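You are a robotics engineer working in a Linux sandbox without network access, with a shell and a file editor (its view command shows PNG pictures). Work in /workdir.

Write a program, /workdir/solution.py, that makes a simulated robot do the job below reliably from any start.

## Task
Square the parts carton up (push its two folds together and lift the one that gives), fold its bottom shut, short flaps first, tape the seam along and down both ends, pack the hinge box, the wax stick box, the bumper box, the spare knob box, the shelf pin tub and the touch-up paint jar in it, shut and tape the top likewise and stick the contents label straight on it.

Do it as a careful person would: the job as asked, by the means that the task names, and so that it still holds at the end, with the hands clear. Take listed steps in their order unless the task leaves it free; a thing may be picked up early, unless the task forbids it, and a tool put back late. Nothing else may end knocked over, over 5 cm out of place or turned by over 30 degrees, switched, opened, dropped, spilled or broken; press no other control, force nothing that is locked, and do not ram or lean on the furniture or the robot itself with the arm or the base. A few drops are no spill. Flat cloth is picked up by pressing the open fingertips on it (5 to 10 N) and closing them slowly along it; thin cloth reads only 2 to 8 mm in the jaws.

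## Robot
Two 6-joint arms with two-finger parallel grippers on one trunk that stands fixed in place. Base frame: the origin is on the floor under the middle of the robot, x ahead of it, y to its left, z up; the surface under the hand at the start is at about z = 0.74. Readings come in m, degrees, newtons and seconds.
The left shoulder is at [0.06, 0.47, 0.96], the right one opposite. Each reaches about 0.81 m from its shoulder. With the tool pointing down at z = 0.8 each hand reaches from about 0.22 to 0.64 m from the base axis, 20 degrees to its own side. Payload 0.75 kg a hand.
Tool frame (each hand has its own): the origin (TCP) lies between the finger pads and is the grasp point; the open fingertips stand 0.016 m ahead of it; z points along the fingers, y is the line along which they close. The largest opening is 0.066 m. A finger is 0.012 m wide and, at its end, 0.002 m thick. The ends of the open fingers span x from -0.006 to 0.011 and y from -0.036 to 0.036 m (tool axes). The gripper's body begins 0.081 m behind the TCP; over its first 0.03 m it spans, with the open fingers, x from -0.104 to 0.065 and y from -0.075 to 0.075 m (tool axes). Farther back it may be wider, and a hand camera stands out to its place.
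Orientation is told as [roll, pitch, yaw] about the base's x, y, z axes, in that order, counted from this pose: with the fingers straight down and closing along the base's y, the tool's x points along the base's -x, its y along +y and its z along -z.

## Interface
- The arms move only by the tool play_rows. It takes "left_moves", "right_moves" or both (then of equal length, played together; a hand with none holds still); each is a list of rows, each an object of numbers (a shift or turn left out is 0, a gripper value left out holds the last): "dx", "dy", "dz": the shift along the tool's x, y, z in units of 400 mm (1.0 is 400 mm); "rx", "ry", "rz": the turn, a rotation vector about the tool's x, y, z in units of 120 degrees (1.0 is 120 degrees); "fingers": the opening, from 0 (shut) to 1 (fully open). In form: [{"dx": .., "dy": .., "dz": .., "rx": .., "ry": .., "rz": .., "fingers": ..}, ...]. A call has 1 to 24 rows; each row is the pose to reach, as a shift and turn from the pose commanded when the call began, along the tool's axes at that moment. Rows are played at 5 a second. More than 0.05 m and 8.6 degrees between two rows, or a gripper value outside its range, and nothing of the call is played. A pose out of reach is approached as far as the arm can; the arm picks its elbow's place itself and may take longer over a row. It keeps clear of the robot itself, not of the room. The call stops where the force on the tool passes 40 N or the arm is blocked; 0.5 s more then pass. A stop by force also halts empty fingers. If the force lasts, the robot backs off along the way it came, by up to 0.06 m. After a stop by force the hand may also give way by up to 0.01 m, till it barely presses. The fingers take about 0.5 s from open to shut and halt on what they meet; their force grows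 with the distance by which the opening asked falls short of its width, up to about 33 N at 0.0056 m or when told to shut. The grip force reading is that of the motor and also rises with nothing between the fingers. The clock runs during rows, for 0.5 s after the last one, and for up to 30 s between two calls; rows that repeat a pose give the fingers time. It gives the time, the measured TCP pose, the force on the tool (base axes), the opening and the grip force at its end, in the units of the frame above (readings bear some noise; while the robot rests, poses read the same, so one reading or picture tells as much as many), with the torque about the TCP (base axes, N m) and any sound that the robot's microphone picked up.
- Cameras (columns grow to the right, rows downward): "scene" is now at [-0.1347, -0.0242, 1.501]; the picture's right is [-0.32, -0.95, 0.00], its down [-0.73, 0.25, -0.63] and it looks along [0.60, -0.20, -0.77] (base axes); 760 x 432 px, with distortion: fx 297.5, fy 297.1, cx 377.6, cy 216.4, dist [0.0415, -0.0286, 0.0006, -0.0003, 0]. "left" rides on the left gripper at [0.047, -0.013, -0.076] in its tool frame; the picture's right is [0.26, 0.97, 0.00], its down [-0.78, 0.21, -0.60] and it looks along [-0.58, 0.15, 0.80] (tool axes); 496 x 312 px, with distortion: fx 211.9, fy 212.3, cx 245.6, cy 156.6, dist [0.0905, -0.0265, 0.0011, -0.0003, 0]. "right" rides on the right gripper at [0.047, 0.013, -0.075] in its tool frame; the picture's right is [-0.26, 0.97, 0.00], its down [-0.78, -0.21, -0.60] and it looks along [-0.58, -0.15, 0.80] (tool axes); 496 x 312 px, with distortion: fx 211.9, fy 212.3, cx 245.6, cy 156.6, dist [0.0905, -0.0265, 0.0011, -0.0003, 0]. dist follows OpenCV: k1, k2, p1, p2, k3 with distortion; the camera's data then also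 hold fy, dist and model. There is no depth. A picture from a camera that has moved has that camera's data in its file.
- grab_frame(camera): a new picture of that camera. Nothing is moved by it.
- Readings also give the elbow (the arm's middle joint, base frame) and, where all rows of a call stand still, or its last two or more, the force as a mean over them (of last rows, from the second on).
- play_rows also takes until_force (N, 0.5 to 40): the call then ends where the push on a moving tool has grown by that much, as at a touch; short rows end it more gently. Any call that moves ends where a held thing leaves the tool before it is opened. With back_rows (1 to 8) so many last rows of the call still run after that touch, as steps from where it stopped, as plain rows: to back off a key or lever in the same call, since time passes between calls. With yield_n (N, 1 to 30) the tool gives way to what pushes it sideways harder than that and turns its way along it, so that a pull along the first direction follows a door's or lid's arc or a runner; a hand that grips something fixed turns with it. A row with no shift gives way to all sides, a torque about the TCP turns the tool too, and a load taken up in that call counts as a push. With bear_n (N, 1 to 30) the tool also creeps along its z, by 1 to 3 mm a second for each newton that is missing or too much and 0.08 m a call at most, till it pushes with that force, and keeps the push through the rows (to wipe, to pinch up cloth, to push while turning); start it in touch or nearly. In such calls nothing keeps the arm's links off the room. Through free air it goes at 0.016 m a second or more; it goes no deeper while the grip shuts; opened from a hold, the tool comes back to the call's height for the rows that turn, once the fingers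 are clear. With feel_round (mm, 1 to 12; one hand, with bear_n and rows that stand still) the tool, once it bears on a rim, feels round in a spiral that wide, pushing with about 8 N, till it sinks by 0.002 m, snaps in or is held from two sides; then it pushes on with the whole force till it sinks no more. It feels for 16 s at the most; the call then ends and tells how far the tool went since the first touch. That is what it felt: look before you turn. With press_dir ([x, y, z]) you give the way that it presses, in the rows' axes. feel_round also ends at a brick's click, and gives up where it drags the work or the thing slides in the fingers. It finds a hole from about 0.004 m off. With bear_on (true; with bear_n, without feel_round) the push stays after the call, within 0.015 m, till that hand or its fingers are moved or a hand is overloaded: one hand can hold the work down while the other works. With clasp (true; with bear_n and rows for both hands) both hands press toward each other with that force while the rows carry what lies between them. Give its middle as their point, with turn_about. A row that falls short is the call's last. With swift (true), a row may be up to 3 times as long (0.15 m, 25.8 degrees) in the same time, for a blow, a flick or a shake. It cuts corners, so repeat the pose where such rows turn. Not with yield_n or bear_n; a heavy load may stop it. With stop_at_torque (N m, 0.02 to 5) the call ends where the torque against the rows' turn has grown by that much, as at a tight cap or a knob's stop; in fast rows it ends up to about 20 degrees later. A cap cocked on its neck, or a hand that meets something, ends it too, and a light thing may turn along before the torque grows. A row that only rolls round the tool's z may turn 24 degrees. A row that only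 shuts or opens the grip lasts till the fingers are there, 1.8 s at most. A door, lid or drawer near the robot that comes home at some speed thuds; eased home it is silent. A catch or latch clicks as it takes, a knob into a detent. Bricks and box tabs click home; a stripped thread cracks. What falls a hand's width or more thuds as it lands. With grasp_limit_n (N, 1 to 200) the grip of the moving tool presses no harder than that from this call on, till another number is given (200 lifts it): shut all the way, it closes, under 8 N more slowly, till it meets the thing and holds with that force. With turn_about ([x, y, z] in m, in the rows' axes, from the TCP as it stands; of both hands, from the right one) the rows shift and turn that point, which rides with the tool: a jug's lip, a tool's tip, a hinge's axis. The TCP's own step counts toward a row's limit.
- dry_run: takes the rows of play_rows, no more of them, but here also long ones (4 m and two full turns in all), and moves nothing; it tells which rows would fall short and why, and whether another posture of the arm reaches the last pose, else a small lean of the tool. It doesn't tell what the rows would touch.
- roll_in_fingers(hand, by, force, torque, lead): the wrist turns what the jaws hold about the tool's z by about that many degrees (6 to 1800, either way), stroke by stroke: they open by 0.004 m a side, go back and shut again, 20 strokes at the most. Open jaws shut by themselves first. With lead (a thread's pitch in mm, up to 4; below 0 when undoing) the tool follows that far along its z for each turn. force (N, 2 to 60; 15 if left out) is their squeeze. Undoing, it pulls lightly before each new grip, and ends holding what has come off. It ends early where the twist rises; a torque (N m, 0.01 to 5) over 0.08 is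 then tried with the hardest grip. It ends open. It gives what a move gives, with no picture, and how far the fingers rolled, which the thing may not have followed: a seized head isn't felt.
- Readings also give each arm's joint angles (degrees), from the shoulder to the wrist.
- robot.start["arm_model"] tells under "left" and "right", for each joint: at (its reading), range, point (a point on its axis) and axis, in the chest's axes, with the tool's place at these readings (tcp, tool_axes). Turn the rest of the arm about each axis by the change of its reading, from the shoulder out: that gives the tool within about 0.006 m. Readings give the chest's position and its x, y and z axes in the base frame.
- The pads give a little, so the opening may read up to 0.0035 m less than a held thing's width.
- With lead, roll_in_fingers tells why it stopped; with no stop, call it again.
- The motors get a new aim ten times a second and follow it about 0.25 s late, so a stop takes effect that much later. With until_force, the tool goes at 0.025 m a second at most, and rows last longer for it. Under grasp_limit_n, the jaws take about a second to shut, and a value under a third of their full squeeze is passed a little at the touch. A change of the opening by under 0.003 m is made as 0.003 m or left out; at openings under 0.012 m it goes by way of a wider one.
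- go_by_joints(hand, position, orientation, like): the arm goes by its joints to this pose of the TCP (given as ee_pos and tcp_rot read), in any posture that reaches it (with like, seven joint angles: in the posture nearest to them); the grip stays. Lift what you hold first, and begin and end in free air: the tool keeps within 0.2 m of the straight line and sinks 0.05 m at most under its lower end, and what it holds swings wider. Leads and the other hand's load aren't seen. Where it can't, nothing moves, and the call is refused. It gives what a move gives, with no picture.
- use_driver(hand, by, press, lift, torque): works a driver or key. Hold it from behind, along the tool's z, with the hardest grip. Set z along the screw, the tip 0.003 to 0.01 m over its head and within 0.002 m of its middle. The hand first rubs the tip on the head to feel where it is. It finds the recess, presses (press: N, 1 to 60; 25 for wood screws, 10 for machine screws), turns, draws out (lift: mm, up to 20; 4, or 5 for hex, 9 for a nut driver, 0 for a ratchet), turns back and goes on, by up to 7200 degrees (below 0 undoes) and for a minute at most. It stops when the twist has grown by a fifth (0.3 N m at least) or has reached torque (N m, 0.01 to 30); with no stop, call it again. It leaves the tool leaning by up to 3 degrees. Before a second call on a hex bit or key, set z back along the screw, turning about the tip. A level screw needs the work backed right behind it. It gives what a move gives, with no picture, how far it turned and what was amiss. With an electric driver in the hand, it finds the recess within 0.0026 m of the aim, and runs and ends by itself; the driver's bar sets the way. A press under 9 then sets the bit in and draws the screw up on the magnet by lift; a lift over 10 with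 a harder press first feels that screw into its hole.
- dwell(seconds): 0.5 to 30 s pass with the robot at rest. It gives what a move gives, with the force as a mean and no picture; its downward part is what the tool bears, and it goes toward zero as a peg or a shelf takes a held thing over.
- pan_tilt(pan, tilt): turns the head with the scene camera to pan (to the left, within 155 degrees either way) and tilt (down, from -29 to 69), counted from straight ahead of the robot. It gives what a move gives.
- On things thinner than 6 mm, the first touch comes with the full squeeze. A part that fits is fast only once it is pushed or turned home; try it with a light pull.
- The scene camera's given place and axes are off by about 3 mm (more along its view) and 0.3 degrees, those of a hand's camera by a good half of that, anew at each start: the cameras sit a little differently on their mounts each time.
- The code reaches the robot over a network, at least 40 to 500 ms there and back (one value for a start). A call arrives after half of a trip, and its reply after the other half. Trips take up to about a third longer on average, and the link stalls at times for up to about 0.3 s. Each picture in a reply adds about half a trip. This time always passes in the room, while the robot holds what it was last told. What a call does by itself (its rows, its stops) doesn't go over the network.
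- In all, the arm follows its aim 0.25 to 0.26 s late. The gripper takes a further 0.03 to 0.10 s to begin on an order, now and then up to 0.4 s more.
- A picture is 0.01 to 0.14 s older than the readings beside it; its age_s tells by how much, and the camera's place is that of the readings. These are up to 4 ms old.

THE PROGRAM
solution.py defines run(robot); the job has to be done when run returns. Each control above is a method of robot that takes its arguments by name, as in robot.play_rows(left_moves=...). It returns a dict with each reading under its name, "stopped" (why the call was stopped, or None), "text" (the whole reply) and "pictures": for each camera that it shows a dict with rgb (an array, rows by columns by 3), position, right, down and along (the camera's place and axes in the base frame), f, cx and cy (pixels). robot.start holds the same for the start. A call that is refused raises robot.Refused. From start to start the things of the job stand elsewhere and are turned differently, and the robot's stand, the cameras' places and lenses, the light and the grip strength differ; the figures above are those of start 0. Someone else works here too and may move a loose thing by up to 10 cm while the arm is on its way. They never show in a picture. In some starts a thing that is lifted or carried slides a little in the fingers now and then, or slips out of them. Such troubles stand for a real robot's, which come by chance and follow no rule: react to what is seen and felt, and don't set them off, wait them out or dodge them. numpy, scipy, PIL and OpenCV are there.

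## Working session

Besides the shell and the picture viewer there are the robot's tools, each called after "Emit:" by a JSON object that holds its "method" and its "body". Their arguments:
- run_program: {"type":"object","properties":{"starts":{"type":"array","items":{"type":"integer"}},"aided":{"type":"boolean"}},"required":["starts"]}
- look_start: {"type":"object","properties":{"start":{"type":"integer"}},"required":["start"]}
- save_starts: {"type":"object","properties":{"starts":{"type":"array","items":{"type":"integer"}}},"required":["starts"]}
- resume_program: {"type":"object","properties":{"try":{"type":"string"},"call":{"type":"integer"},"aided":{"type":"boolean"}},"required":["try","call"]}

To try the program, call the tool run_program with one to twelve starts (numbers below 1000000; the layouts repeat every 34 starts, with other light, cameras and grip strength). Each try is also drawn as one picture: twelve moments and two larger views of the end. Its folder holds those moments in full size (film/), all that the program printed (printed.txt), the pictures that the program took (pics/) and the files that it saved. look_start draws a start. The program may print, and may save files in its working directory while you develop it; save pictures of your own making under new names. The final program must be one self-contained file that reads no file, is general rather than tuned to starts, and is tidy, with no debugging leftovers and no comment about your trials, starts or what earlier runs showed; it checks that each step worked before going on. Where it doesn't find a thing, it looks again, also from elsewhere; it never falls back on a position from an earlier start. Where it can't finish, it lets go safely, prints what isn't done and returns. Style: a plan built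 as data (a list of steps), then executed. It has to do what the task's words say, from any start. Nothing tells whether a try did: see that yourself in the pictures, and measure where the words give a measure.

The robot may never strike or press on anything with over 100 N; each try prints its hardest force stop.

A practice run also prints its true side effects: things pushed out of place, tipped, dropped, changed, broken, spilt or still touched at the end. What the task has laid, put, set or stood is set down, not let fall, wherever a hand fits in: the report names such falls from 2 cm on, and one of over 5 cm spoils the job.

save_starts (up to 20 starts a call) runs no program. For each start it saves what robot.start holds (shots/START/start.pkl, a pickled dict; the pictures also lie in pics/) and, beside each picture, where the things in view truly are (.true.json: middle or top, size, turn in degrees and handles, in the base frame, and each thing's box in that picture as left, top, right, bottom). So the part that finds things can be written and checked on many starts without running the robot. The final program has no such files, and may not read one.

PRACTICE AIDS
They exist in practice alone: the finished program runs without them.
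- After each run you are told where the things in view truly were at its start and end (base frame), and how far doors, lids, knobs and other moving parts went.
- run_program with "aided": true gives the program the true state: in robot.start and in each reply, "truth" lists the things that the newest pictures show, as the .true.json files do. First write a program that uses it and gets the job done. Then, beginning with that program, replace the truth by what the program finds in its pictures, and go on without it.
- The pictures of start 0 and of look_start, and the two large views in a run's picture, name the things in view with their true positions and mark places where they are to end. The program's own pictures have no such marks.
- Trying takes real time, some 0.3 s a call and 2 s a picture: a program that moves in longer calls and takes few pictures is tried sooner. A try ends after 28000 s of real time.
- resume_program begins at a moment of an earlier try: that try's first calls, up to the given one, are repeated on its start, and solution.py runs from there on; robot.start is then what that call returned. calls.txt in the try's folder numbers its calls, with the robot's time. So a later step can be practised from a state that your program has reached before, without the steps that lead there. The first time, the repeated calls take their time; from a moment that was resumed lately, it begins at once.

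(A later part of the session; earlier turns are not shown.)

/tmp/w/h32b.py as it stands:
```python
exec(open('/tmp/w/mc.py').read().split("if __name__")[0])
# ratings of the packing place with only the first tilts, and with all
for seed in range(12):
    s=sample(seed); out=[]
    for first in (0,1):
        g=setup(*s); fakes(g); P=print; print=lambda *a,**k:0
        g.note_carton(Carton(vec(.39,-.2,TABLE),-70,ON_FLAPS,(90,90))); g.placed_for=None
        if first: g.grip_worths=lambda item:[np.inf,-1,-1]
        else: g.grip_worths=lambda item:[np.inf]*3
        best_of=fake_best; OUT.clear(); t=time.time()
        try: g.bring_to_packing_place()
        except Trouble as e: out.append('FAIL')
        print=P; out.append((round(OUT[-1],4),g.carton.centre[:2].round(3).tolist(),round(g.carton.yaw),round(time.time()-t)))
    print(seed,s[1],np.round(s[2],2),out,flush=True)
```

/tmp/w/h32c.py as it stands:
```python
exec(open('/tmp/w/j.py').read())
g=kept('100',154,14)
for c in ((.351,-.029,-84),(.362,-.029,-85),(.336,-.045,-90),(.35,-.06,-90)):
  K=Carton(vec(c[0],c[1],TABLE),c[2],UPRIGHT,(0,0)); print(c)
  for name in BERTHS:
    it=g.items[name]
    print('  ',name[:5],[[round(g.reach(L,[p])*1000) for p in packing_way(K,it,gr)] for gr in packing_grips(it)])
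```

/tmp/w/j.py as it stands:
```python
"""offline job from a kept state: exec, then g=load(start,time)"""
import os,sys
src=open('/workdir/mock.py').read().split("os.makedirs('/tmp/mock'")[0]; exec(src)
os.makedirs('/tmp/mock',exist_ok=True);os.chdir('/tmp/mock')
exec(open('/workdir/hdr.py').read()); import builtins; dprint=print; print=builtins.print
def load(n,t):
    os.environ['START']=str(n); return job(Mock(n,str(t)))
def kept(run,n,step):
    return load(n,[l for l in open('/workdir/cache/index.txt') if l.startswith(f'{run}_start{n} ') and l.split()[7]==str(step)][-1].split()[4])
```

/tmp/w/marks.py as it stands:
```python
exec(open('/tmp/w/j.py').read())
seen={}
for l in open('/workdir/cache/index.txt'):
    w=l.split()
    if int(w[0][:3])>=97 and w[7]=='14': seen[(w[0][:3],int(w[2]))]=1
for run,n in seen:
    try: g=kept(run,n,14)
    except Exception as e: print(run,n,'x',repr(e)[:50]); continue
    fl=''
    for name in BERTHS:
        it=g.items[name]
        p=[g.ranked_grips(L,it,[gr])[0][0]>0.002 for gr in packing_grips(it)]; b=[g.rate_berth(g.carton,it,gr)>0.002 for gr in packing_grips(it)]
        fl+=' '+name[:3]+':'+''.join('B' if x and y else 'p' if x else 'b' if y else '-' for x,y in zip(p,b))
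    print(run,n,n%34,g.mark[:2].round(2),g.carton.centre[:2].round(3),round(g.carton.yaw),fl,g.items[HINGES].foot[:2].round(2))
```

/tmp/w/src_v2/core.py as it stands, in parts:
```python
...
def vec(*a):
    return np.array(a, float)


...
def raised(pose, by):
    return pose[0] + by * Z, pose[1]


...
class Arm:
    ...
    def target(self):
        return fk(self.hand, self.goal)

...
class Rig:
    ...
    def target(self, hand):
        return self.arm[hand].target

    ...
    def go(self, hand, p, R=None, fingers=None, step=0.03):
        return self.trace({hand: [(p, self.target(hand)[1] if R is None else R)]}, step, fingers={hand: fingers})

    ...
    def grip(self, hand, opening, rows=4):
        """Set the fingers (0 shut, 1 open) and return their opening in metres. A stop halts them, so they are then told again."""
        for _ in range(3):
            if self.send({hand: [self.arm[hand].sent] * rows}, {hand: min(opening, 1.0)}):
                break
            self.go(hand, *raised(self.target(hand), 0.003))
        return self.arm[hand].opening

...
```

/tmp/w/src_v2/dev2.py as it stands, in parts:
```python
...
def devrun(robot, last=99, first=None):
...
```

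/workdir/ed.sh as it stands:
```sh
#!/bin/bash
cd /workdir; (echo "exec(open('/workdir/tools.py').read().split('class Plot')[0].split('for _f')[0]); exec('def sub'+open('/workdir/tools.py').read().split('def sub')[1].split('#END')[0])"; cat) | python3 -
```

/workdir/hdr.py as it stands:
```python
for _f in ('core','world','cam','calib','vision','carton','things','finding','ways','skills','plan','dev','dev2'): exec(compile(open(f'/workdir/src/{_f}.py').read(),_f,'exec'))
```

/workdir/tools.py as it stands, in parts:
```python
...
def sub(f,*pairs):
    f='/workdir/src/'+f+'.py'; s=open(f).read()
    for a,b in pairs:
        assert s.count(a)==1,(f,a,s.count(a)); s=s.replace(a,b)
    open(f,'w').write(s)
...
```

```bash
cd /workdir && ./ed.sh <<'E'
sub('ways',('-10 * (entry[1][2, 2] < -0.96))','-10 * (grip[1][2, 2] < -0.96))'))
E
python3 /tmp/w/h32c.py; python3 /tmp/w/h32b.py; python3 /tmp/w/marks.py 2>&1 | sort -k5,5 -k4,4 | cut -c1-150 | grep -v "wax:BB bum:BB hin:B"
```

```text
(0.351, -0.029, -84)
   wax s [[23, 21, 18, 22, 20], [41, 29, 26, 30, 27]]
   bumpe [[51, 34, 30, 26, 23], [56, 35, 31, 28, 24]]
   hinge [[27, 22, 20, 20, 17], [46, 29, 27, 27, 23], [36, 34, 32, 31, 28]]
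   touch [[62, 40, 34, 34, 31], [69, 46, 40, 40, 37], [66, 45, 40, 40, 37]]
   shelf [[36, 33, 28, 32, 29], [52, 37, 31, 30, 27]]
   spare [[27, 23, 25, 25, 23], [46, 31, 32, 32, 29], [40, 37, 38, 38, 35]]
(0.362, -0.029, -85)
   wax s [[17, 19, 15, 20, 17], [35, 27, 23, 27, 25]]
   bumpe [[48, 32, 28, 24, 21], [53, 34, 30, 26, 23]]
   hinge [[20, 18, 17, 17, 14], [39, 26, 24, 24, 21], [29, 32, 29, 29, 26]]
   touch [[61, 38, 33, 33, 30], [67, 44, 39, 38, 35], [64, 46, 41, 41, 37]]
   shelf [[31, 32, 26, 31, 27], [49, 36, 30, 31, 28]]
   spare [[20, 19, 22, 22, 20], [38, 28, 29, 29, 27], [32, 34, 36, 36, 33]]
(0.336, -0.045, -90)
   wax s [[16, 18, 15, 20, 17], [33, 27, 23, 27, 24]]
   bumpe [[45, 32, 27, 24, 20], [52, 34, 29, 26, 22]]
   hinge [[17, 16, 16, 16, 13], [35, 25, 23, 23, 20], [26, 30, 28, 28, 25]]
   touch [[60, 38, 33, 33, 30], [67, 44, 38, 38, 35], [63, 45, 41, 40, 37]]
   shelf [[31, 32, 26, 30, 27], [49, 35, 29, 31, 28]]
   spare [[17, 18, 21, 20, 18], [35, 26, 28, 28, 26], [29, 33, 35, 35, 32]]
(0.35, -0.06, -90)
   wax s [[-1000, 4, 1, 10, 7], [14, 18, 14, 19, 17]]
   bumpe [[26, 25, 21, 17, 13], [44, 28, 23, 20, 16]]
   hinge [[-1000, -1000, 4, 3, 1], [16, 15, 14, 14, 12], [6, 23, 21, 21, 18]]
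   touch [[51, 32, 26, 26, 23], [60, 38, 33, 33, 29], [57, 43, 37, 37, 33]]
   shelf [[12, 25, 19, 24, 21], [30, 29, 23, 28, 25]]
   spare [[-1000, -1000, 6, 6, 5], [16, 16, 19, 19, 17], [10, 26, 27, 27, 25]]
0 (np.float64(0.43), np.float64(-0.345)) [  0.07   0.29 -34.81] [(0.0112, [0.324, 0.0], -84, 2), (0.0112, [0.324, 0.0], -84, 2)]
1 (np.float64(0.48), np.float64(-0.345)) [ 0.11  0.29 18.25] [(np.float64(0.0177), [0.36, 0.0], -78, 0), (np.float64(0.0177), [0.36, 0.0], -78, 0)]
2 (np.float64(0.43), np.float64(-0.295)) [  0.07   0.41 -29.38] [(0.0185, [0.348, 0.0], -78, 1), (0.0185, [0.348, 0.0], -78, 1)]
3 (np.float64(0.43), np.float64(-0.245)) [0.07 0.41 5.92] [(0.014, [0.36, 0.0], -78, 0), (0.014, [0.36, 0.0], -78, 0)]
4 (np.float64(0.48), np.float64(-0.445)) [  0.11   0.43 -30.18] [(np.float64(0.0078), [0.36, -0.06], -84, 4), (np.float64(0.0059), [0.36, -0.045], -90, 4)]
5 (np.float64(0.48), np.float64(-0.395)) [  0.15   0.36 -15.42] [(np.float64(0.0138), [0.36, -0.03], -84, 2), (np.float64(0.0117), [0.348, -0.03], -78, 2)]
6 (np.float64(0.48), np.float64(-0.345)) [ 0.08  0.34 -9.04] [(np.float64(0.0177), [0.36, 0.0], -78, 0), (np.float64(0.0177), [0.36, 0.0], -78, 0)]
7 (np.float64(0.43), np.float64(-0.345)) [  0.16   0.4  -19.79] [(np.float64(0.0177), [0.36, 0.0], -78, 0), (np.float64(0.0177), [0.36, 0.0], -78, 0)]
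8 (np.float64(0.48), np.float64(-0.295)) [ 0.18  0.33 20.78] [(np.float64(0.0191), [0.36, 0.0], -78, 0), (np.float64(0.0191), [0.36, 0.0], -78, 0)]
9 (np.float64(0.48), np.float64(-0.445)) [ 0.07  0.38 19.98] [(np.float64(0.0078), [0.348, -0.06], -84, 3), (np.float64(0.0059), [0.336, -0.045], -90, 4)]
10 (np.float64(0.43), np.float64(-0.445)) [  0.06   0.41 -25.25] [(np.float64(0.0059), [0.324, -0.045], -90, 4), (np.float64(0.0059), [0.324, -0.045], -90, 4)]
11 (np.float64(0.48), np.float64(-0.245)) [  0.1    0.38 -33.93] [(np.float64(0.0191), [0.36, 0.0], -78, 0), (np.float64(0.0191), [0.36, 0.0], -78, 0)]
102 56 22 [ 0.48 -0.4 ] [ 0.349 -0.031] -84  wax:BB bum:Bb hin:BBB tou:BBB she:BB spa:BBB [0.4  0.36]
```

```bash
cd /workdir && cat hdr.py - > solution.py <<'E'
def run(robot): devrun(robot)
E
python3 lint.py; grep -n "" cache/index.txt | grep "100_start170 " | awk '{print $5,$8,$9,$10,$11,$12}' | sed -n 12,17p; T=14 python3 mock.py 170 $(grep "100_start170 " cache/index.txt | awk '$8==14{print $5}' | tail -1) 2>&1 | tail -8 | cut -c1-200; grep -c CRASH /tmp/mock/log.txt; tail -12 /tmp/mock/log.txt | cut -c1-200
```

```text
no attribute sum return errors(x), {camera: sum(g.sum() > 12 for g, shot in zip(good, shots) if s
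lint done
921.2 11 tape the bottom 
936.4 12 put the tape gun
997.1 13 turn the carton over
1069.1 14 pack the wax stick
1148.4 15 pack the bumper box
1215.9 16 pack the hinge box
Trouble: the left arm finds no free way
Trouble: the left arm finds no free way
Trouble: the left arm finds no free way
Trouble: the left arm finds no free way
FAILED 16
Trouble: the left arm finds no free way
FAILED pack the hinge box
mock ok
0
#536 see touch-up paint jar  [1 1]
#539 see carton at [ 0.362 -0.015] -84.3 sh -0 fl [-0.  1.] [1]
#540 see carton at [ 0.362 -0.015] -84.3 sh -0 fl [-0.  1.] [1]
Trouble: the left arm finds no free way
Trouble: the left arm finds no free way
#543 see hinge box  [1 1]
#543 see spare knob box  [1 1]
#543 see shelf pin tub  [1 1]
#543 see touch-up paint jar  [1 1]
#546 see carton at [ 0.362 -0.015] -84.3 sh -0 fl [-0.  1.] [1]
FAILED 16
Trouble: the left arm finds no free way
```

```bash
cd /workdir && head -40 /tmp/mock/log.txt | cut -c1-170; sed -n 1,60p mock.py
```

```text
== 15 pack the bumper box t=-1 real 0
#457 see carton at [ 0.362 -0.015] -84.3 sh -0 fl [-0.  1.] [1]
#464 see bumper box  [1 1]
  there bumper box True
  width 0.04
#470 see carton at [ 0.362 -0.015] -84.3 sh -0 fl [-0.  1.] [1]
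#477 see carton at [ 0.362 -0.015] -84.3 sh -0 fl [-0.  1.] [1]
  inside 1
   unseen bumper box
== 16 pack the hinge box t=-1 real 1
#491 see carton at [ 0.362 -0.015] -84.3 sh -0 fl [-0.  1.] [1]
#495 see hinge box  [1 1]
  there hinge box True
  width 0.044
#501 see carton at [ 0.362 -0.015] -84.3 sh -0 fl [-0.  1.] [1]
#504 see carton at [ 0.362 -0.015] -84.3 sh -0 fl [-0.  1.] [1]
Trouble: the left arm does not reach [ 0.33  -0.02   0.985]
Trouble: the left arm finds no free way
#515 see hinge box  [1 1]
#515 see spare knob box  [1 1]
#515 see shelf pin tub  [1 1]
#515 see touch-up paint jar  [1 1]
#518 see carton at [ 0.362 -0.015] -84.3 sh -0 fl [-0.  1.] [1]
#519 see carton at [ 0.362 -0.015] -84.3 sh -0 fl [-0.  1.] [1]
  best 0.0135 16
Trouble: the left arm finds no free way
Trouble: the left arm finds no free way
#522 see hinge box  [1 1]
#522 see spare knob box  [1 1]
#522 see shelf pin tub  [1 1]
#522 see touch-up paint jar  [1 1]
#525 see carton at [ 0.362 -0.015] -84.3 sh -0 fl [-0.  1.] [1]
#526 see carton at [ 0.362 -0.015] -84.3 sh -0 fl [-0.  1.] [1]
Trouble: the left arm finds no free way
Trouble: the left arm finds no free way
#529 see hinge box  [1 1]
#529 see spare knob box  [1 1]
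#529 see shelf pin tub  [1 1]
#529 see touch-up paint jar  [1 1]
#532 see carton at [ 0.362 -0.015] -84.3 sh -0 fl [-0.  1.] [1]
"""kinematic dry check of solution.py: python3 mock.py [start [kept time]]"""
import sys,pickle,json,os,runpy,copy,glob
exec(open('/workdir/src/core.py').read())
class Mock:
    class Refused(Exception): pass
    def __init__(s,n,t=None):
        s.start=pickle.load(open(f'/workdir/shots/{n%34%20}/start.pkl','rb')); s.pics=s.start['pictures']
        s.start['truth']=[]; s.kept_time=float(t or 0); st=None
        if t: st=pickle.load(open(f'/workdir/cache/k{n}_{t}.pkl','rb')); s.start.update(st['reply']); s.start['truth']=[]
        s.start['time_s']=-1.0
        s.r=dict(s.start); s.r['text']='time_s'; s.r['stopped']=None; A={h:Arm(h,s.r) for h in HANDS}; s.P={h:st['arms'][h]['sent'] if st else A[h].reading for h in A}; s.Q={h:A[h].angles for h in A}; s.n=0
    def put(s,h):
        q=np.degrees(s.Q[h])*JOINT_SIGN[h]
        s.r[h+'_ee_pos']=s.P[h][0];s.r[h+'_tcp_rot']=Rotation.from_matrix(s.P[h][1]@DOWN.T).as_euler('xyz',degrees=True);s.r[h+'_joint angles']=np.insert(q,2,0)
    def play_rows(s,**k):
        s.n+=1
        for h in HANDS:
            p0,R0=s.P[h]
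            for row in k.get(h+'_moves',[]):
                p=p0+R0@vec(*[row.get(a,0) for a in('dx','dy','dz')])*.4;R=R0@turned(vec(*[row.get(a,0) for a in('rx','ry','rz')])*120)
                q=ik(h,p,R,s.Q[h])
                if (q<JOINT_RANGE[:,0]).any() or (q>JOINT_RANGE[:,1]).any() or np.abs(q-s.Q[h]).max()>0.6: print('MOCK: bad row call',s.n,h,p,np.degrees(q).round())
                s.P[h]=p,R;s.Q[h]=q
            s.put(h)
        return dict(s.r)
    def go_by_joints(s,hand,position,orientation,like):
        s.n+=1; s.Q[hand]=np.radians(np.delete(like,2))*JOINT_SIGN[hand]; s.P[hand]=vec(*position),Rotation.from_euler('xyz',orientation,degrees=True).as_matrix()@DOWN; s.put(hand); return dict(s.r)
    def __getattr__(s,n):
        def f(**k): s.n+=1; return dict(s.r)
        return f
os.makedirs('/tmp/mock',exist_ok=True);os.chdir('/tmp/mock');n=int(sys.argv[1]) if len(sys.argv)>1 else 0;os.environ['START']=str(n)
runpy.run_path('/workdir/solution.py')['run'](Mock(n,sys.argv[2] if len(sys.argv)>2 else None));print('mock ok');os.system('grep -v see log.txt|tail -${T:-25}|cut -c1-170')
```

```bash
cd /workdir && ./ed.sh <<'E'
sub('skills',
('''        self.go(L, *raised(way[-1], way[0][0][2] - way[-1][0][2]))
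''','''        self.go(L, *way[0])
'''),
('''self.go(L, vec(*self.target(L)[0][:2], way[0][0][2]), step=0.015)''','''self.go(L, vec(*self.target(L)[0][:2], way[0][0][2]), way[0][1], step=0.015)'''))
E
for s in "170 1069.1" "172 X" "154 X" "174 X"; do set -- $s; t=$(grep "100_start$1 " cache/index.txt | awk '$8==13{print $5}' | tail -1); T=400 python3 mock.py $1 $t 2>&1 | grep -i "trouble\|FAILED\|mock\|CRASH\|goal" | cut -c1-200 | head -12; echo; done
```

```text
  goal [ 0.39  -0.125  0.792] -64
mock ok

  goal [ 0.402 -0.125  0.792] -64
mock ok

  goal [ 0.378 -0.155  0.792] -68
  goal [ 0.329 -0.055  0.792] -102
mock ok

  goal [ 0.402 -0.14   0.792] -64
  goal [ 0.379 -0.165  0.792] -66
mock ok
```

Emit:
{"method": "run_program", "body": {"starts": [32,66,172,174,62,154,59,64,65,67,96,97], "aided": true}}

```text
start 32: the program ran to its end; ended at 1831 s after 871 calls; force stops 0; side effects: none; picture: runs/104_start32/film.png
truly, at the start (base frame, m): parts carton middle [0.483, -0.321, 0.742], turned -85.0 degrees; hinge box middle [0.333, 0.065, 0.76], turned -100.0 degrees; parts carton inside top [0.438, -0.325, 0.828], turned -85.0 degrees; wax stick box middle [0.32, -0.16, 0.751], turned -109.0 degrees; bumper box middle [0.532, 0.038, 0.75], turned -59.0 degrees; spare knob box middle [0.366, -0.047, 0.76], turned -111.0 degrees; shelf pin tub middle [0.508, -0.123, 0.757], turned -91.0 degrees; touch-up paint jar middle [0.423, -0.132, 0.761], turned 50.0 degrees; contents label middle [0.593, -0.096, 0.815], turned -97.0 degrees; green plug middle [0.456, 0.122, 0.747], turned -90.0 degrees; green light lead middle [0.346, 0.17, 0.743]; green plug middle [0.456, 0.218, 0.747], turned -90.0 degrees; parts carton back bottom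 flap middle [0.405, -0.499, 0.752], turned to 0.0 degrees (shut 90.0, open 0.0); parts carton front bottom flap middle [0.389, -0.33, 0.742], turned to 0.0 degrees (shut 90.0, open 0.0); parts carton left bottom flap middle [0.39, -0.294, 0.749], turned to 0.0 degrees (shut 90.0, open 0.0); parts carton back wall middle [0.498, -0.49, 0.752], turned to 178.0 degrees (shut 90.0, open 0.0)
truly, at the end (base frame, m): parts carton middle [0.448, -0.153, 0.792], turned -71.0 degrees; contents label middle [0.411, -0.167, 0.845], turned -161.0 degrees; red tape gun middle [0.432, -0.687, 0.769], turned 2.0 degrees
truly, parts that move: parts carton back bottom flap turns from 90 (shut) to 0 (open) degrees: 0 at the start, 0 to 90.3 on the way, 90 at the end; parts carton front bottom flap turns from 90 (shut) to 0 (open) degrees: 0 at the start, 0 to 90.3 on the way, 90 at the end; parts carton left bottom flap turns from 90 (shut) to 0 (open) degrees: 0 at the start, 0 to 139.1 on the way, 89.7 at the end; parts carton back wall turns from 90 (shut) to 0 (open) degrees: 178 at the start, 45 to 178 on the way, 90.2 at the end; parts carton left top flap turns from 90 (shut) to 0 (open) degrees: 0 at the start, -0.2 to 139.1 on the way, 90 at the end; parts carton left wall turns from 90 (shut) to 0 (open) degrees: 2 at the start, 2 to 135 on the way, 89.8 at the end; parts carton right bottom flap turns from 90 (shut) to 0 (open) degrees: -0 at the start, -0 to 139.7 on the way, 89.7 at the end; parts carton back top flap turns from 90 (shut) to 0 (open) degrees: 0 at the start, 0 to 90.3 on the way, 89.7 at the end

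start 66: the program ran to its end; ended at 1862 s after 898 calls; force stops 0; side effects: none; picture: runs/104_start66/film.png
truly, at the start (base frame, m): hinge box middle [0.333, 0.065, 0.76], turned -100.0 degrees; parts carton inside top [0.438, -0.325, 0.828], turned -85.0 degrees; wax stick box middle [0.321, -0.16, 0.751], turned -109.0 degrees; bumper box middle [0.532, 0.038, 0.75], turned -59.0 degrees; spare knob box middle [0.366, -0.047, 0.76], turned -111.0 degrees; shelf pin tub middle [0.508, -0.123, 0.757], turned -91.0 degrees; touch-up paint jar middle [0.423, -0.132, 0.761], turned 50.0 degrees; contents label middle [0.593, -0.095, 0.815], turned -97.0 degrees; parts carton front bottom flap middle [0.389, -0.33, 0.742], turned to 0.0 degrees (shut 90.0, open 0.0); parts carton left bottom flap middle [0.39, -0.294, 0.749], turned to 0.0 degrees (shut 90.0, open 0.0); parts carton back bottom flap middle [0.405, -0.499, 0.752], turned to 0.0 degrees (shut 90.0, open 0.0); parts carton left wall middle [0.479, -0.286, 0.749], turned to 2.0 degrees (shut 90.0, open 0.0); parts carton back wall middle [0.498, -0.49, 0.752], turned to 178.0 degrees (shut 90.0, open 0.0); green light lead middle [0.346, 0.17, 0.743]; parts carton left top flap middle [0.569, -0.278, 0.749], turned to 0.0 degrees (shut 90.0, open 0.0); parts carton front top flap middle [0.576, -0.312, 0.742], turned to 0.0 degrees (shut 90.0, open 0.0)
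truly, at the end (base frame, m): parts carton middle [0.45, -0.152, 0.792], turned -71.0 degrees; contents label middle [0.412, -0.167, 0.845], turned -161.0 degrees; red tape gun middle [0.432, -0.691, 0.769], turned 1.0 degrees
truly, parts that move: parts carton front bottom flap turns from 90 (shut) to 0 (open) degrees: 0 at the start, 0 to 90.3 on the way, 90 at the end; parts carton left bottom flap turns from 90 (shut) to 0 (open) degrees: 0 at the start, 0 to 139.1 on the way, 89.7 at the end; parts carton back bottom flap turns from 90 (shut) to 0 (open) degrees: 0 at the start, 0 to 90.3 on the way, 90 at the end; parts carton left wall turns from 90 (shut) to 0 (open) degrees: 2 at the start, 2 to 135 on the way, 89.7 at the end; parts carton back wall turns from 90 (shut) to 0 (open) degrees: 178 at the start, 45 to 178 on the way, 90.3 at the end; parts carton left top flap turns from 90 (shut) to 0 (open) degrees: 0 at the start, -0.2 to 139.2 on the way, 90 at the end; parts carton front top flap turns from 90 (shut) to 0 (open) degrees: 0 at the start, -1 to 90.3 on the way, 90.3 at the end; parts carton right bottom flap turns from 90 (shut) to 0 (open) degrees: -0 at the start, -0 to 139.7 on the way, 89.7 at the end

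start 172: the program ran to its end; ended at 1813 s after 885 calls; force stops 0; side effects: none; picture: runs/104_start172/film.png
truly, at the start (base frame, m): parts carton middle [0.39, -0.347, 0.742], turned -68.0 degrees; hinge box middle [0.29, 0.003, 0.76], turned 63.0 degrees; parts carton inside top [0.349, -0.364, 0.828], turned -68.0 degrees; wax stick box middle [0.263, -0.143, 0.751], turned -90.0 degrees; bumper box middle [0.389, 0.055, 0.75], turned -90.0 degrees; spare knob box middle [0.537, -0.136, 0.76], turned -159.0 degrees; shelf pin tub middle [0.356, -0.123, 0.757], turned -175.0 degrees; touch-up paint jar middle [0.435, -0.099, 0.761], turned 123.0 degrees; contents label middle [0.551, 0.021, 0.815], turned -109.0 degrees; parts carton back wall middle [0.454, -0.504, 0.752], turned to 178.0 degrees (shut 90.0, open 0.0); blue plug middle [0.456, 0.403, 0.747], turned -90.0 degrees; parts carton back bottom flap middle [0.367, -0.54, 0.752], turned to 0.0 degrees (shut 90.0, open 0.0); parts carton front bottom flap middle [0.303, -0.383, 0.742], turned to 0.0 degrees (shut 90.0, open 0.0); parts carton left wall middle [0.377, -0.315, 0.749], turned to 2.0 degrees (shut 90.0, open 0.0); parts carton left bottom flap middle [0.293, -0.349, 0.749], turned to 0.0 degrees (shut 90.0, open 0.0); parts carton back top flap middle [0.541, -0.469, 0.752], turned to 0.0 degrees (shut 90.0, open 0.0)
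truly, at the end (base frame, m): parts carton middle [0.479, -0.087, 0.792], turned -64.0 degrees; contents label middle [0.443, -0.106, 0.845], turned -155.0 degrees; red tape gun middle [0.498, -0.728, 0.769], turned 10.0 degrees
truly, parts that move: parts carton back wall turns from 90 (shut) to 0 (open) degrees: 178 at the start, 45 to 178 on the way, 90.2 at the end; parts carton back bottom flap turns from 90 (shut) to 0 (open) degrees: 0 at the start, 0 to 90.3 on the way, 90 at the end; parts carton front bottom flap turns from 90 (shut) to 0 (open) degrees: 0 at the start, 0 to 90.3 on the way, 90 at the end; parts carton left wall turns from 90 (shut) to 0 (open) degrees: 2 at the start, 2 to 135 on the way, 89.8 at the end; parts carton left bottom flap turns from 90 (shut) to 0 (open) degrees: 0 at the start, 0 to 139.4 on the way, 89.7 at the end; parts carton back top flap turns from 90 (shut) to 0 (open) degrees: 0 at the start, 0 to 90.3 on the way, 89.7 at the end; parts carton left top flap turns from 90 (shut) to 0 (open) degrees: 0 at the start, 0 to 139 on the way, 90 at the end; parts carton front top flap turns from 90 (shut) to 0 (open) degrees: 0 at the start, -0.6 to 90.3 on the way, 90.3 at the end

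start 174: the program ran to its end; ended at 1933 s after 934 calls; force stops 0; side effects: none; picture: runs/104_start174/film.png
truly, at the start (base frame, m): parts carton middle [0.47, -0.31, 0.742], turned -90.0 degrees; hinge box middle [0.373, 0.029, 0.76], turned -73.0 degrees; parts carton inside top [0.425, -0.31, 0.828], turned -90.0 degrees; wax stick box middle [0.345, -0.095, 0.751], turned -89.0 degrees; bumper box middle [0.428, -0.076, 0.75], turned 118.0 degrees; spare knob box middle [0.573, -0.153, 0.76], turned -88.0 degrees; shelf pin tub middle [0.459, 0.076, 0.757], turned 95.0 degrees; touch-up paint jar middle [0.495, -0.095, 0.761], turned -90.0 degrees; contents label middle [0.59, -0.045, 0.815], turned -90.0 degrees; green light lead middle [0.396, 0.17, 0.743]; green plug middle [0.506, 0.122, 0.747], turned -90.0 degrees; parts carton back bottom flap middle [0.376, -0.48, 0.752], turned to 0.0 degrees (shut 90.0, open 0.0); parts carton back wall middle [0.47, -0.48, 0.752], turned to 178.0 degrees (shut 90.0, open 0.0); label feeder middle [0.616, -0.045, 0.777], turned -90.0 degrees; parts carton front bottom flap middle [0.376, -0.31, 0.742], turned to 0.0 degrees (shut 90.0, open 0.0); green plug middle [0.506, 0.218, 0.747], turned -90.0 degrees
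truly, at the end (base frame, m): parts carton middle [0.469, -0.1, 0.792], turned -64.0 degrees; contents label middle [0.433, -0.12, 0.845], turned -155.0 degrees; red tape gun middle [0.489, -0.742, 0.769], turned 8.0 degrees
truly, parts that move: parts carton back bottom flap turns from 90 (shut) to 0 (open) degrees: 0 at the start, 0 to 90.3 on the way, 90 at the end; parts carton back wall turns from 90 (shut) to 0 (open) degrees: 178 at the start, 45 to 178 on the way, 90.3 at the end; parts carton front bottom flap turns from 90 (shut) to 0 (open) degrees: 0 at the start, 0 to 90.3 on the way, 90 at the end; parts carton left wall turns from 90 (shut) to 0 (open) degrees: 2 at the start, 2 to 135 on the way, 89.7 at the end; parts carton left top flap turns from 90 (shut) to 0 (open) degrees: 0 at the start, 0 to 139.3 on the way, 90 at the end; parts carton left bottom flap turns from 90 (shut) to 0 (open) degrees: 0 at the start, 0 to 139.3 on the way, 89.7 at the end; parts carton back top flap turns from 90 (shut) to 0 (open) degrees: 0 at the start, 0 to 90.3 on the way, 89.7 at the end; parts carton right bottom flap turns from 90 (shut) to 0 (open) degrees: -0 at the start, -0 to 139.5 on the way, 89.7 at the end

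start 62: the program ran to its end; ended at 1609 s after 875 calls; force stops 0; side effects: none; picture: runs/104_start62/film.png
truly, at the start (base frame, m): parts carton middle [0.457, -0.32, 0.742], turned -92.0 degrees; hinge box middle [0.314, 0.054, 0.76], turned -93.0 degrees; parts carton inside top [0.413, -0.318, 0.828], turned -92.0 degrees; wax stick box middle [0.311, -0.107, 0.751], turned -70.0 degrees; bumper box middle [0.408, -0.006, 0.75], turned 95.0 degrees; spare knob box middle [0.474, 0.013, 0.76], turned -89.0 degrees; shelf pin tub middle [0.477, -0.121, 0.757], turned 67.0 degrees; touch-up paint jar middle [0.38, 0.067, 0.761], turned 2.0 degrees; contents label middle [0.572, -0.046, 0.815], turned -95.0 degrees; green plug middle [0.456, 0.122, 0.747], turned -90.0 degrees; green light lead middle [0.346, 0.17, 0.743]; parts carton left bottom flap middle [0.369, -0.281, 0.749], turned to 0.0 degrees (shut 90.0, open 0.0); parts carton front bottom flap middle [0.363, -0.316, 0.742], turned to 0.0 degrees (shut 90.0, open 0.0); label feeder middle [0.598, -0.048, 0.777], turned -95.0 degrees; parts carton left wall middle [0.459, -0.285, 0.749], turned to 2.0 degrees (shut 90.0, open 0.0); green plug middle [0.456, 0.218, 0.747], turned -90.0 degrees
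truly, at the end (base frame, m): parts carton middle [0.457, -0.146, 0.792], turned -66.0 degrees; contents label middle [0.421, -0.166, 0.845], turned -157.0 degrees; red tape gun middle [0.415, -0.686, 0.769], turned 9.0 degrees
truly, parts that move: parts carton left bottom flap turns from 90 (shut) to 0 (open) degrees: 0 at the start, 0 to 139.2 on the way, 89.7 at the end; parts carton front bottom flap turns from 90 (shut) to 0 (open) degrees: 0 at the start, 0 to 90.3 on the way, 90 at the end; parts carton left wall turns from 90 (shut) to 0 (open) degrees: 2 at the start, 2 to 135 on the way, 89.7 at the end; parts carton back bottom flap turns from 90 (shut) to 0 (open) degrees: 0 at the start, 0 to 90.3 on the way, 90 at the end; parts carton left top flap turns from 90 (shut) to 0 (open) degrees: 0 at the start, 0 to 139 on the way, 90 at the end; parts carton back wall turns from 90 (shut) to 0 (open) degrees: 178 at the start, 45 to 178 on the way, 90.3 at the end; parts carton back top flap turns from 90 (shut) to 0 (open) degrees: 0 at the start, -0.2 to 90.3 on the way, 89.7 at the end; parts carton right bottom flap turns from 90 (shut) to 0 (open) degrees: -0 at the start, -0 to 139.8 on the way, 89.7 at the end

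start 154: the program ran to its end; ended at 1873 s after 981 calls; force stops 1, the hardest at 54 N; side effects: none; picture: runs/104_start154/film.png
truly, at the start (base frame, m): parts carton middle [0.367, -0.346, 0.742], turned -85.0 degrees; hinge box middle [0.312, -0.042, 0.76], turned -103.0 degrees; parts carton inside top [0.322, -0.35, 0.828], turned -85.0 degrees; wax stick box middle [0.285, -0.137, 0.751], turned -31.0 degrees; bumper box middle [0.46, -0.042, 0.75], turned -130.0 degrees; spare knob box middle [0.375, -0.169, 0.76], turned -50.0 degrees; shelf pin tub middle [0.545, -0.011, 0.757], turned -178.0 degrees; touch-up paint jar middle [0.467, -0.151, 0.761], turned -72.0 degrees; contents label middle [0.568, -0.141, 0.815], turned -99.0 degrees; green light lead middle [0.346, 0.12, 0.743]; parts carton left bottom flap middle [0.274, -0.32, 0.749], turned to 0.0 degrees (shut 90.0, open 0.0); green plug middle [0.456, 0.072, 0.747], turned -90.0 degrees; parts carton front bottom flap middle [0.273, -0.355, 0.742], turned to 0.0 degrees (shut 90.0, open 0.0); parts carton left wall middle [0.364, -0.311, 0.749], turned to 2.0 degrees (shut 90.0, open 0.0); parts carton back bottom flap middle [0.29, -0.524, 0.752], turned to 0.0 degrees (shut 90.0, open 0.0); green plug middle [0.456, 0.168, 0.747], turned -90.0 degrees
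truly, at the end (base frame, m): parts carton middle [0.414, -0.073, 0.792], turned -102.0 degrees; parts carton inside top [0.329, -0.055, 0.748], turned -102.0 degrees; contents label middle [0.38, -0.056, 0.845], turned -11.0 degrees
truly, parts that move: parts carton left bottom flap turns from 90 (shut) to 0 (open) degrees: 0 at the start, 0 to 139.1 on the way, 89.7 at the end; parts carton front bottom flap turns from 90 (shut) to 0 (open) degrees: 0 at the start, 0 to 90.3 on the way, 90 at the end; parts carton left wall turns from 90 (shut) to 0 (open) degrees: 2 at the start, 2 to 135 on the way, 89.8 at the end; parts carton back bottom flap turns from 90 (shut) to 0 (open) degrees: 0 at the start, 0 to 90.3 on the way, 90 at the end; parts carton back wall turns from 90 (shut) to 0 (open) degrees: 178 at the start, 45 to 178 on the way, 90.2 at the end; parts carton back top flap turns from 90 (shut) to 0 (open) degrees: 0 at the start, 0 to 90.3 on the way, 89.7 at the end; parts carton left top flap turns from 90 (shut) to 0 (open) degrees: 0 at the start, 0 to 139 on the way, 90 at the end; parts carton front top flap turns from 90 (shut) to 0 (open) degrees: 0 at the start, -1.9 to 90.3 on the way, 90.3 at the end

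start 59: the program ran to its end; ended at 1664 s after 854 calls; force stops 0; side effects: none; picture: runs/104_start59/film.png
truly, at the start (base frame, m): hinge box middle [0.504, 0.14, 0.76], turned 85.0 degrees; parts carton inside top [0.404, -0.177, 0.828], turned -96.0 degrees; wax stick box middle [0.416, 0.072, 0.751], turned -23.0 degrees; bumper box middle [0.423, 0.225, 0.75], turned 172.0 degrees; spare knob box middle [0.416, -0.01, 0.76], turned 10.0 degrees; shelf pin tub middle [0.302, 0.017, 0.757], turned 90.0 degrees; touch-up paint jar middle [0.574, 0.203, 0.761], turned -4.0 degrees; contents label middle [0.59, 0.105, 0.815], turned -90.0 degrees; parts carton left bottom flap middle [0.363, -0.137, 0.749], turned to 0.0 degrees (shut 90.0, open 0.0); parts carton left wall middle [0.452, -0.147, 0.749], turned to 2.0 degrees (shut 90.0, open 0.0); parts carton front bottom flap middle [0.355, -0.172, 0.742], turned to 0.0 degrees (shut 90.0, open 0.0); parts carton left top flap middle [0.542, -0.157, 0.749], turned to 0.0 degrees (shut 90.0, open 0.0); parts carton front top flap middle [0.542, -0.193, 0.742], turned to 0.0 degrees (shut 90.0, open 0.0); parts carton back bottom flap middle [0.337, -0.341, 0.752], turned to 0.0 degrees (shut 90.0, open 0.0); parts carton back wall middle [0.43, -0.351, 0.752], turned to 178.0 degrees (shut 90.0, open 0.0); parts carton back top flap middle [0.523, -0.361, 0.752], turned to 0.0 degrees (shut 90.0, open 0.0)
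truly, at the end (base frame, m): parts carton middle [0.478, -0.088, 0.792], turned -64.0 degrees; contents label middle [0.443, -0.108, 0.845], turned -154.0 degrees; red tape gun middle [0.489, -0.586, 0.769], turned 8.0 degrees
truly, parts that move: parts carton left bottom flap turns from 90 (shut) to 0 (open) degrees: 0 at the start, 0 to 138.7 on the way, 89.7 at the end; parts carton left wall turns from 90 (shut) to 0 (open) degrees: 2 at the start, 2 to 135 on the way, 89.7 at the end; parts carton front bottom flap turns from 90 (shut) to 0 (open) degrees: 0 at the start, 0 to 90.3 on the way, 90 at the end; parts carton left top flap turns from 90 (shut) to 0 (open) degrees: 0 at the start, 0 to 138.7 on the way, 90 at the end; parts carton front top flap turns from 90 (shut) to 0 (open) degrees: 0 at the start, -1.5 to 90.3 on the way, 90.3 at the end; parts carton back bottom flap turns from 90 (shut) to 0 (open) degrees: 0 at the start, 0 to 90.3 on the way, 90 at the end; parts carton back wall turns from 90 (shut) to 0 (open) degrees: 178 at the start, 45 to 178 on the way, 90.3 at the end; parts carton back top flap turns from 90 (shut) to 0 (open) degrees: 0 at the start, 0 to 90.3 on the way, 89.8 at the end

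start 64: the program ran to its end; ended at 1979 s after 893 calls; force stops 0; side effects: none; picture: runs/104_start64/film.png
truly, at the start (base frame, m): parts carton middle [0.437, -0.301, 0.742], turned -88.0 degrees; hinge box middle [0.332, 0.053, 0.76], turned -143.0 degrees; parts carton inside top [0.393, -0.303, 0.828], turned -88.0 degrees; wax stick box middle [0.322, -0.113, 0.751], turned 60.0 degrees; bumper box middle [0.423, 0.034, 0.75], turned -105.0 degrees; spare knob box middle [0.421, -0.06, 0.76], turned -21.0 degrees; shelf pin tub middle [0.5, -0.02, 0.757], turned 39.0 degrees; touch-up paint jar middle [0.495, -0.095, 0.761], turned -90.0 degrees; contents label middle [0.59, -0.045, 0.815], turned -90.0 degrees; green light lead middle [0.396, 0.17, 0.743]; green plug middle [0.506, 0.122, 0.747], turned -90.0 degrees; parts carton left wall middle [0.436, -0.266, 0.749], turned to 2.0 degrees (shut 90.0, open 0.0); parts carton left bottom flap middle [0.346, -0.269, 0.749], turned to 0.0 degrees (shut 90.0, open 0.0); parts carton front bottom flap middle [0.343, -0.305, 0.742], turned to 0.0 degrees (shut 90.0, open 0.0); parts carton left top flap middle [0.526, -0.263, 0.749], turned to 0.0 degrees (shut 90.0, open 0.0); parts carton front top flap middle [0.531, -0.298, 0.742], turned to 0.0 degrees (shut 90.0, open 0.0)
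truly, at the end (base frame, m): parts carton middle [0.467, -0.1, 0.792], turned -64.0 degrees; contents label middle [0.431, -0.12, 0.845], turned -154.0 degrees; red tape gun middle [0.492, -0.737, 0.769], turned 10.0 degrees
truly, parts that move: parts carton left wall turns from 90 (shut) to 0 (open) degrees: 2 at the start, 2 to 135 on the way, 89.8 at the end; parts carton left bottom flap turns from 90 (shut) to 0 (open) degrees: 0 at the start, 0 to 139.2 on the way, 89.7 at the end; parts carton front bottom flap turns from 90 (shut) to 0 (open) degrees: 0 at the start, 0 to 90.3 on the way, 90 at the end; parts carton left top flap turns from 90 (shut) to 0 (open) degrees: 0 at the start, 0 to 139.4 on the way, 90 at the end; parts carton front top flap turns from 90 (shut) to 0 (open) degrees: 0 at the start, -1.9 to 90.3 on the way, 90.3 at the end; parts carton back bottom flap turns from 90 (shut) to 0 (open) degrees: 0 at the start, 0 to 90.3 on the way, 90 at the end; parts carton back wall turns from 90 (shut) to 0 (open) degrees: 178 at the start, 45 to 178 on the way, 90.2 at the end; parts carton back top flap turns from 90 (shut) to 0 (open) degrees: 0 at the start, -0.1 to 90.3 on the way, 89.7 at the end

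start 65: the program ran to its end; ended at 1677 s after 802 calls; force stops 0; side effects: none; picture: runs/104_start65/film.png
truly, at the start (base frame, m): hinge box middle [0.339, 0.083, 0.76], turned -36.0 degrees; parts carton inside top [0.446, -0.168, 0.828], turned -87.0 degrees; wax stick box middle [0.384, -0.007, 0.751], turned 4.0 degrees; bumper box middle [0.428, 0.191, 0.75], turned -74.0 degrees; spare knob box middle [0.42, 0.055, 0.76], turned -89.0 degrees; shelf pin tub middle [0.479, 0.119, 0.757], turned 177.0 degrees; touch-up paint jar middle [0.503, 0.009, 0.761], turned 143.0 degrees; contents label middle [0.578, 0.144, 0.815], turned -105.0 degrees; parts carton front bottom flap middle [0.396, -0.171, 0.742], turned to 0.0 degrees (shut 90.0, open 0.0); parts carton back bottom flap middle [0.405, -0.34, 0.752], turned to 0.0 degrees (shut 90.0, open 0.0); parts carton left bottom flap middle [0.398, -0.135, 0.749], turned to 0.0 degrees (shut 90.0, open 0.0); parts carton back wall middle [0.499, -0.335, 0.752], turned to 178.0 degrees (shut 90.0, open 0.0); parts carton left wall middle [0.488, -0.131, 0.749], turned to 2.0 degrees (shut 90.0, open 0.0); parts carton front top flap middle [0.584, -0.161, 0.742], turned to 0.0 degrees (shut 90.0, open 0.0); parts carton left top flap middle [0.578, -0.126, 0.749], turned to 0.0 degrees (shut 90.0, open 0.0); parts carton back top flap middle [0.593, -0.33, 0.752], turned to 0.0 degrees (shut 90.0, open 0.0)
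truly, at the end (base frame, m): parts carton middle [0.47, -0.084, 0.792], turned -64.0 degrees; red tape gun middle [0.484, -0.568, 0.769], turned 26.0 degrees
truly, parts that move: parts carton front bottom flap turns from 90 (shut) to 0 (open) degrees: 0 at the start, 0 to 90.3 on the way, 90 at the end; parts carton back bottom flap turns from 90 (shut) to 0 (open) degrees: 0 at the start, 0 to 90.3 on the way, 90 at the end; parts carton left bottom flap turns from 90 (shut) to 0 (open) degrees: 0 at the start, 0 to 139 on the way, 89.7 at the end; parts carton back wall turns from 90 (shut) to 0 (open) degrees: 178 at the start, 45 to 178 on the way, 90.2 at the end; parts carton left wall turns from 90 (shut) to 0 (open) degrees: 2 at the start, 2 to 135 on the way, 89.8 at the end; parts carton front top flap turns from 90 (shut) to 0 (open) degrees: 0 at the start, 0 to 90.3 on the way, 90.3 at the end; parts carton left top flap turns from 90 (shut) to 0 (open) degrees: 0 at the start, 0 to 139 on the way, 90 at the end; parts carton back top flap turns from 90 (shut) to 0 (open) degrees: 0 at the start, 0 to 90.3 on the way, 89.8 at the end

start 67: the program ran to its end; ended at 209 s after 120 calls; force stops 0; side effects: none; picture: runs/104_start67/film.png
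truly, at the start (base frame, m): parts carton middle [0.381, -0.318, 0.742], turned -80.0 degrees; hinge box middle [0.355, 0.038, 0.76], turned -95.0 degrees; parts carton inside top [0.337, -0.326, 0.828], turned -80.0 degrees; wax stick box middle [0.352, -0.092, 0.751], turned -91.0 degrees; bumper box middle [0.422, 0.002, 0.75], turned -91.0 degrees; spare knob box middle [0.423, -0.078, 0.76], turned 20.0 degrees; shelf pin tub middle [0.506, -0.024, 0.757], turned 84.0 degrees; touch-up paint jar middle [0.504, -0.101, 0.761], turned -49.0 degrees; contents label middle [0.607, -0.045, 0.815], turned -78.0 degrees; green light lead middle [0.396, 0.17, 0.743]; green plug middle [0.506, 0.122, 0.747], turned -90.0 degrees; parts carton left bottom flap middle [0.286, -0.299, 0.749], turned to 0.0 degrees (shut 90.0, open 0.0); parts carton front bottom flap middle [0.289, -0.334, 0.742], turned to 0.0 degrees (shut 90.0, open 0.0); parts carton left wall middle [0.375, -0.284, 0.749], turned to 2.0 degrees (shut 90.0, open 0.0); green plug middle [0.506, 0.218, 0.747], turned -90.0 degrees; parts carton back bottom flap middle [0.318, -0.502, 0.752], turned to 0.0 degrees (shut 90.0, open 0.0)
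truly, at the end (base frame, m): parts carton middle [0.381, -0.318, 0.742], turned -80.0 degrees; hinge box middle [0.355, 0.038, 0.76], turned -95.0 degrees; parts carton inside top [0.337, -0.326, 0.828], turned -80.0 degrees; wax stick box middle [0.352, -0.092, 0.751], turned -91.0 degrees; bumper box middle [0.422, 0.002, 0.75], turned -91.0 degrees; spare knob box middle [0.423, -0.078, 0.76], turned 20.0 degrees; shelf pin tub middle [0.506, -0.024, 0.757], turned 84.0 degrees; touch-up paint jar middle [0.504, -0.101, 0.761], turned -49.0 degrees; contents label middle [0.607, -0.045, 0.815], turned -78.0 degrees; parts carton back bottom flap middle [0.318, -0.502, 0.752], turned to 0.0 degrees (shut 90.0, open 0.0); parts carton back wall middle [0.41, -0.486, 0.752], turned to 178.0 degrees (shut 90.0, open 0.0); green light lead middle [0.396, 0.17, 0.743]
truly, parts that move: parts carton left bottom flap turns from 90 (shut) to 0 (open) degrees: 0 at the start, 0 to 0 on the way, 0 at the end; parts carton front bottom flap turns from 90 (shut) to 0 (open) degrees: 0 at the start, 0 to 0 on the way, 0 at the end; parts carton left wall turns from 90 (shut) to 0 (open) degrees: 2 at the start, 2 to 2 on the way, 2 at the end; parts carton back bottom flap turns from 90 (shut) to 0 (open) degrees: 0 at the start, 0 to 0 on the way, 0 at the end; parts carton back wall turns from 90 (shut) to 0 (open) degrees: 178 at the start, 178 to 178 on the way, 178 at the end; parts carton left top flap turns from 90 (shut) to 0 (open) degrees: 0 at the start, 0 to 0 on the way, 0 at the end; parts carton front top flap turns from 90 (shut) to 0 (open) degrees: 0 at the start, 0 to 0 on the way, 0 at the end; parts carton back top flap turns from 90 (shut) to 0 (open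) degrees: 0 at the start, 0 to 0 on the way, 0 at the end
FAILED find the things

start 96: the program ran to its end; ended at 2027 s after 906 calls; force stops 0; side effects: none; picture: runs/104_start96/film.png
truly, at the start (base frame, m): parts carton middle [0.457, -0.32, 0.742], turned -92.0 degrees; hinge box middle [0.314, 0.054, 0.76], turned -93.0 degrees; parts carton inside top [0.413, -0.318, 0.828], turned -92.0 degrees; wax stick box middle [0.311, -0.107, 0.751], turned -70.0 degrees; bumper box middle [0.408, -0.006, 0.75], turned 95.0 degrees; spare knob box middle [0.474, 0.013, 0.76], turned -89.0 degrees; shelf pin tub middle [0.477, -0.121, 0.757], turned 67.0 degrees; touch-up paint jar middle [0.38, 0.067, 0.761], turned 2.0 degrees; contents label middle [0.572, -0.046, 0.815], turned -95.0 degrees; parts carton left wall middle [0.459, -0.285, 0.749], turned to 2.0 degrees (shut 90.0, open 0.0); parts carton left bottom flap middle [0.369, -0.281, 0.749], turned to 0.0 degrees (shut 90.0, open 0.0); parts carton front bottom flap middle [0.363, -0.316, 0.742], turned to 0.0 degrees (shut 90.0, open 0.0); parts carton left top flap middle [0.549, -0.288, 0.749], turned to 0.0 degrees (shut 90.0, open 0.0); parts carton front top flap middle [0.551, -0.324, 0.742], turned to 0.0 degrees (shut 90.0, open 0.0); parts carton back wall middle [0.45, -0.49, 0.752], turned to 178.0 degrees (shut 90.0, open 0.0); green plug middle [0.456, 0.122, 0.747], turned -90.0 degrees
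truly, at the end (base frame, m): parts carton middle [0.439, -0.12, 0.792], turned -71.0 degrees; contents label middle [0.398, -0.137, 0.845], turned -162.0 degrees; red tape gun middle [0.42, -0.694, 0.769], turned 9.0 degrees
truly, parts that move: parts carton left wall turns from 90 (shut) to 0 (open) degrees: 2 at the start, 2 to 135 on the way, 89.8 at the end; parts carton left bottom flap turns from 90 (shut) to 0 (open) degrees: 0 at the start, 0 to 138.8 on the way, 89.7 at the end; parts carton front bottom flap turns from 90 (shut) to 0 (open) degrees: 0 at the start, 0 to 90.3 on the way, 90 at the end; parts carton left top flap turns from 90 (shut) to 0 (open) degrees: 0 at the start, 0 to 138.9 on the way, 90 at the end; parts carton front top flap turns from 90 (shut) to 0 (open) degrees: 0 at the start, 0 to 90.3 on the way, 90.3 at the end; parts carton back wall turns from 90 (shut) to 0 (open) degrees: 178 at the start, 45 to 178 on the way, 90.2 at the end; parts carton back bottom flap turns from 90 (shut) to 0 (open) degrees: 0 at the start, 0 to 90.3 on the way, 90 at the end; parts carton right bottom flap turns from 90 (shut) to 0 (open) degrees: -0 at the start, -0 to 140 on the way, 89.7 at the end

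start 97: the program ran to its end; ended at 1507 s after 824 calls; force stops 1, the hardest at 41 N; side effects: none; picture: runs/104_start97/film.png
truly, at the start (base frame, m): parts carton middle [0.422, -0.206, 0.742], turned -85.0 degrees; hinge box middle [0.339, 0.066, 0.76], turned 59.0 degrees; parts carton inside top [0.377, -0.21, 0.828], turned -85.0 degrees; wax stick box middle [0.515, 0.031, 0.751], turned 165.0 degrees; bumper box middle [0.444, 0.112, 0.75], turned -176.0 degrees; spare knob box middle [0.358, -0.045, 0.76], turned 0.0 degrees; shelf pin tub middle [0.654, 0.091, 0.757], turned 50.0 degrees; touch-up paint jar middle [0.495, -0.045, 0.761], turned -90.0 degrees; contents label middle [0.614, -0.05, 0.815], turned -87.0 degrees; parts carton back wall middle [0.436, -0.376, 0.752], turned to 178.0 degrees (shut 90.0, open 0.0); parts carton back top flap middle [0.529, -0.368, 0.752], turned to 0.0 degrees (shut 90.0, open 0.0); parts carton back bottom flap middle [0.342, -0.383, 0.752], turned to 0.0 degrees (shut 90.0, open 0.0); parts carton front top flap middle [0.515, -0.199, 0.742], turned to 0.0 degrees (shut 90.0, open 0.0); parts carton left wall middle [0.419, -0.171, 0.749], turned to 2.0 degrees (shut 90.0, open 0.0); green light lead middle [0.396, 0.22, 0.743]; parts carton left top flap middle [0.508, -0.164, 0.749], turned to 0.0 degrees (shut 90.0, open 0.0)
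truly, at the end (base frame, m): parts carton middle [0.45, -0.135, 0.792], turned -71.0 degrees; contents label middle [0.415, -0.149, 0.845], turned -160.0 degrees; red tape gun middle [0.482, -0.668, 0.769], turned 3.0 degrees
truly, parts that move: parts carton back wall turns from 90 (shut) to 0 (open) degrees: 178 at the start, 45 to 178 on the way, 90.2 at the end; parts carton back top flap turns from 90 (shut) to 0 (open) degrees: 0 at the start, -0.2 to 90.3 on the way, 89.8 at the end; parts carton back bottom flap turns from 90 (shut) to 0 (open) degrees: 0 at the start, 0 to 90.3 on the way, 90 at the end; parts carton front top flap turns from 90 (shut) to 0 (open) degrees: 0 at the start, -1.8 to 90.3 on the way, 90.3 at the end; parts carton left wall turns from 90 (shut) to 0 (open) degrees: 2 at the start, 2 to 135 on the way, 89.8 at the end; parts carton left top flap turns from 90 (shut) to 0 (open) degrees: 0 at the start, 0 to 139.1 on the way, 90 at the end; parts carton left bottom flap turns from 90 (shut) to 0 (open) degrees: 0 at the start, 0 to 138.8 on the way, 89.7 at the end; parts carton front bottom flap turns from 90 (shut) to 0 (open) degrees: 0 at the start, 0 to 90.3 on the way, 90 at the end
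```

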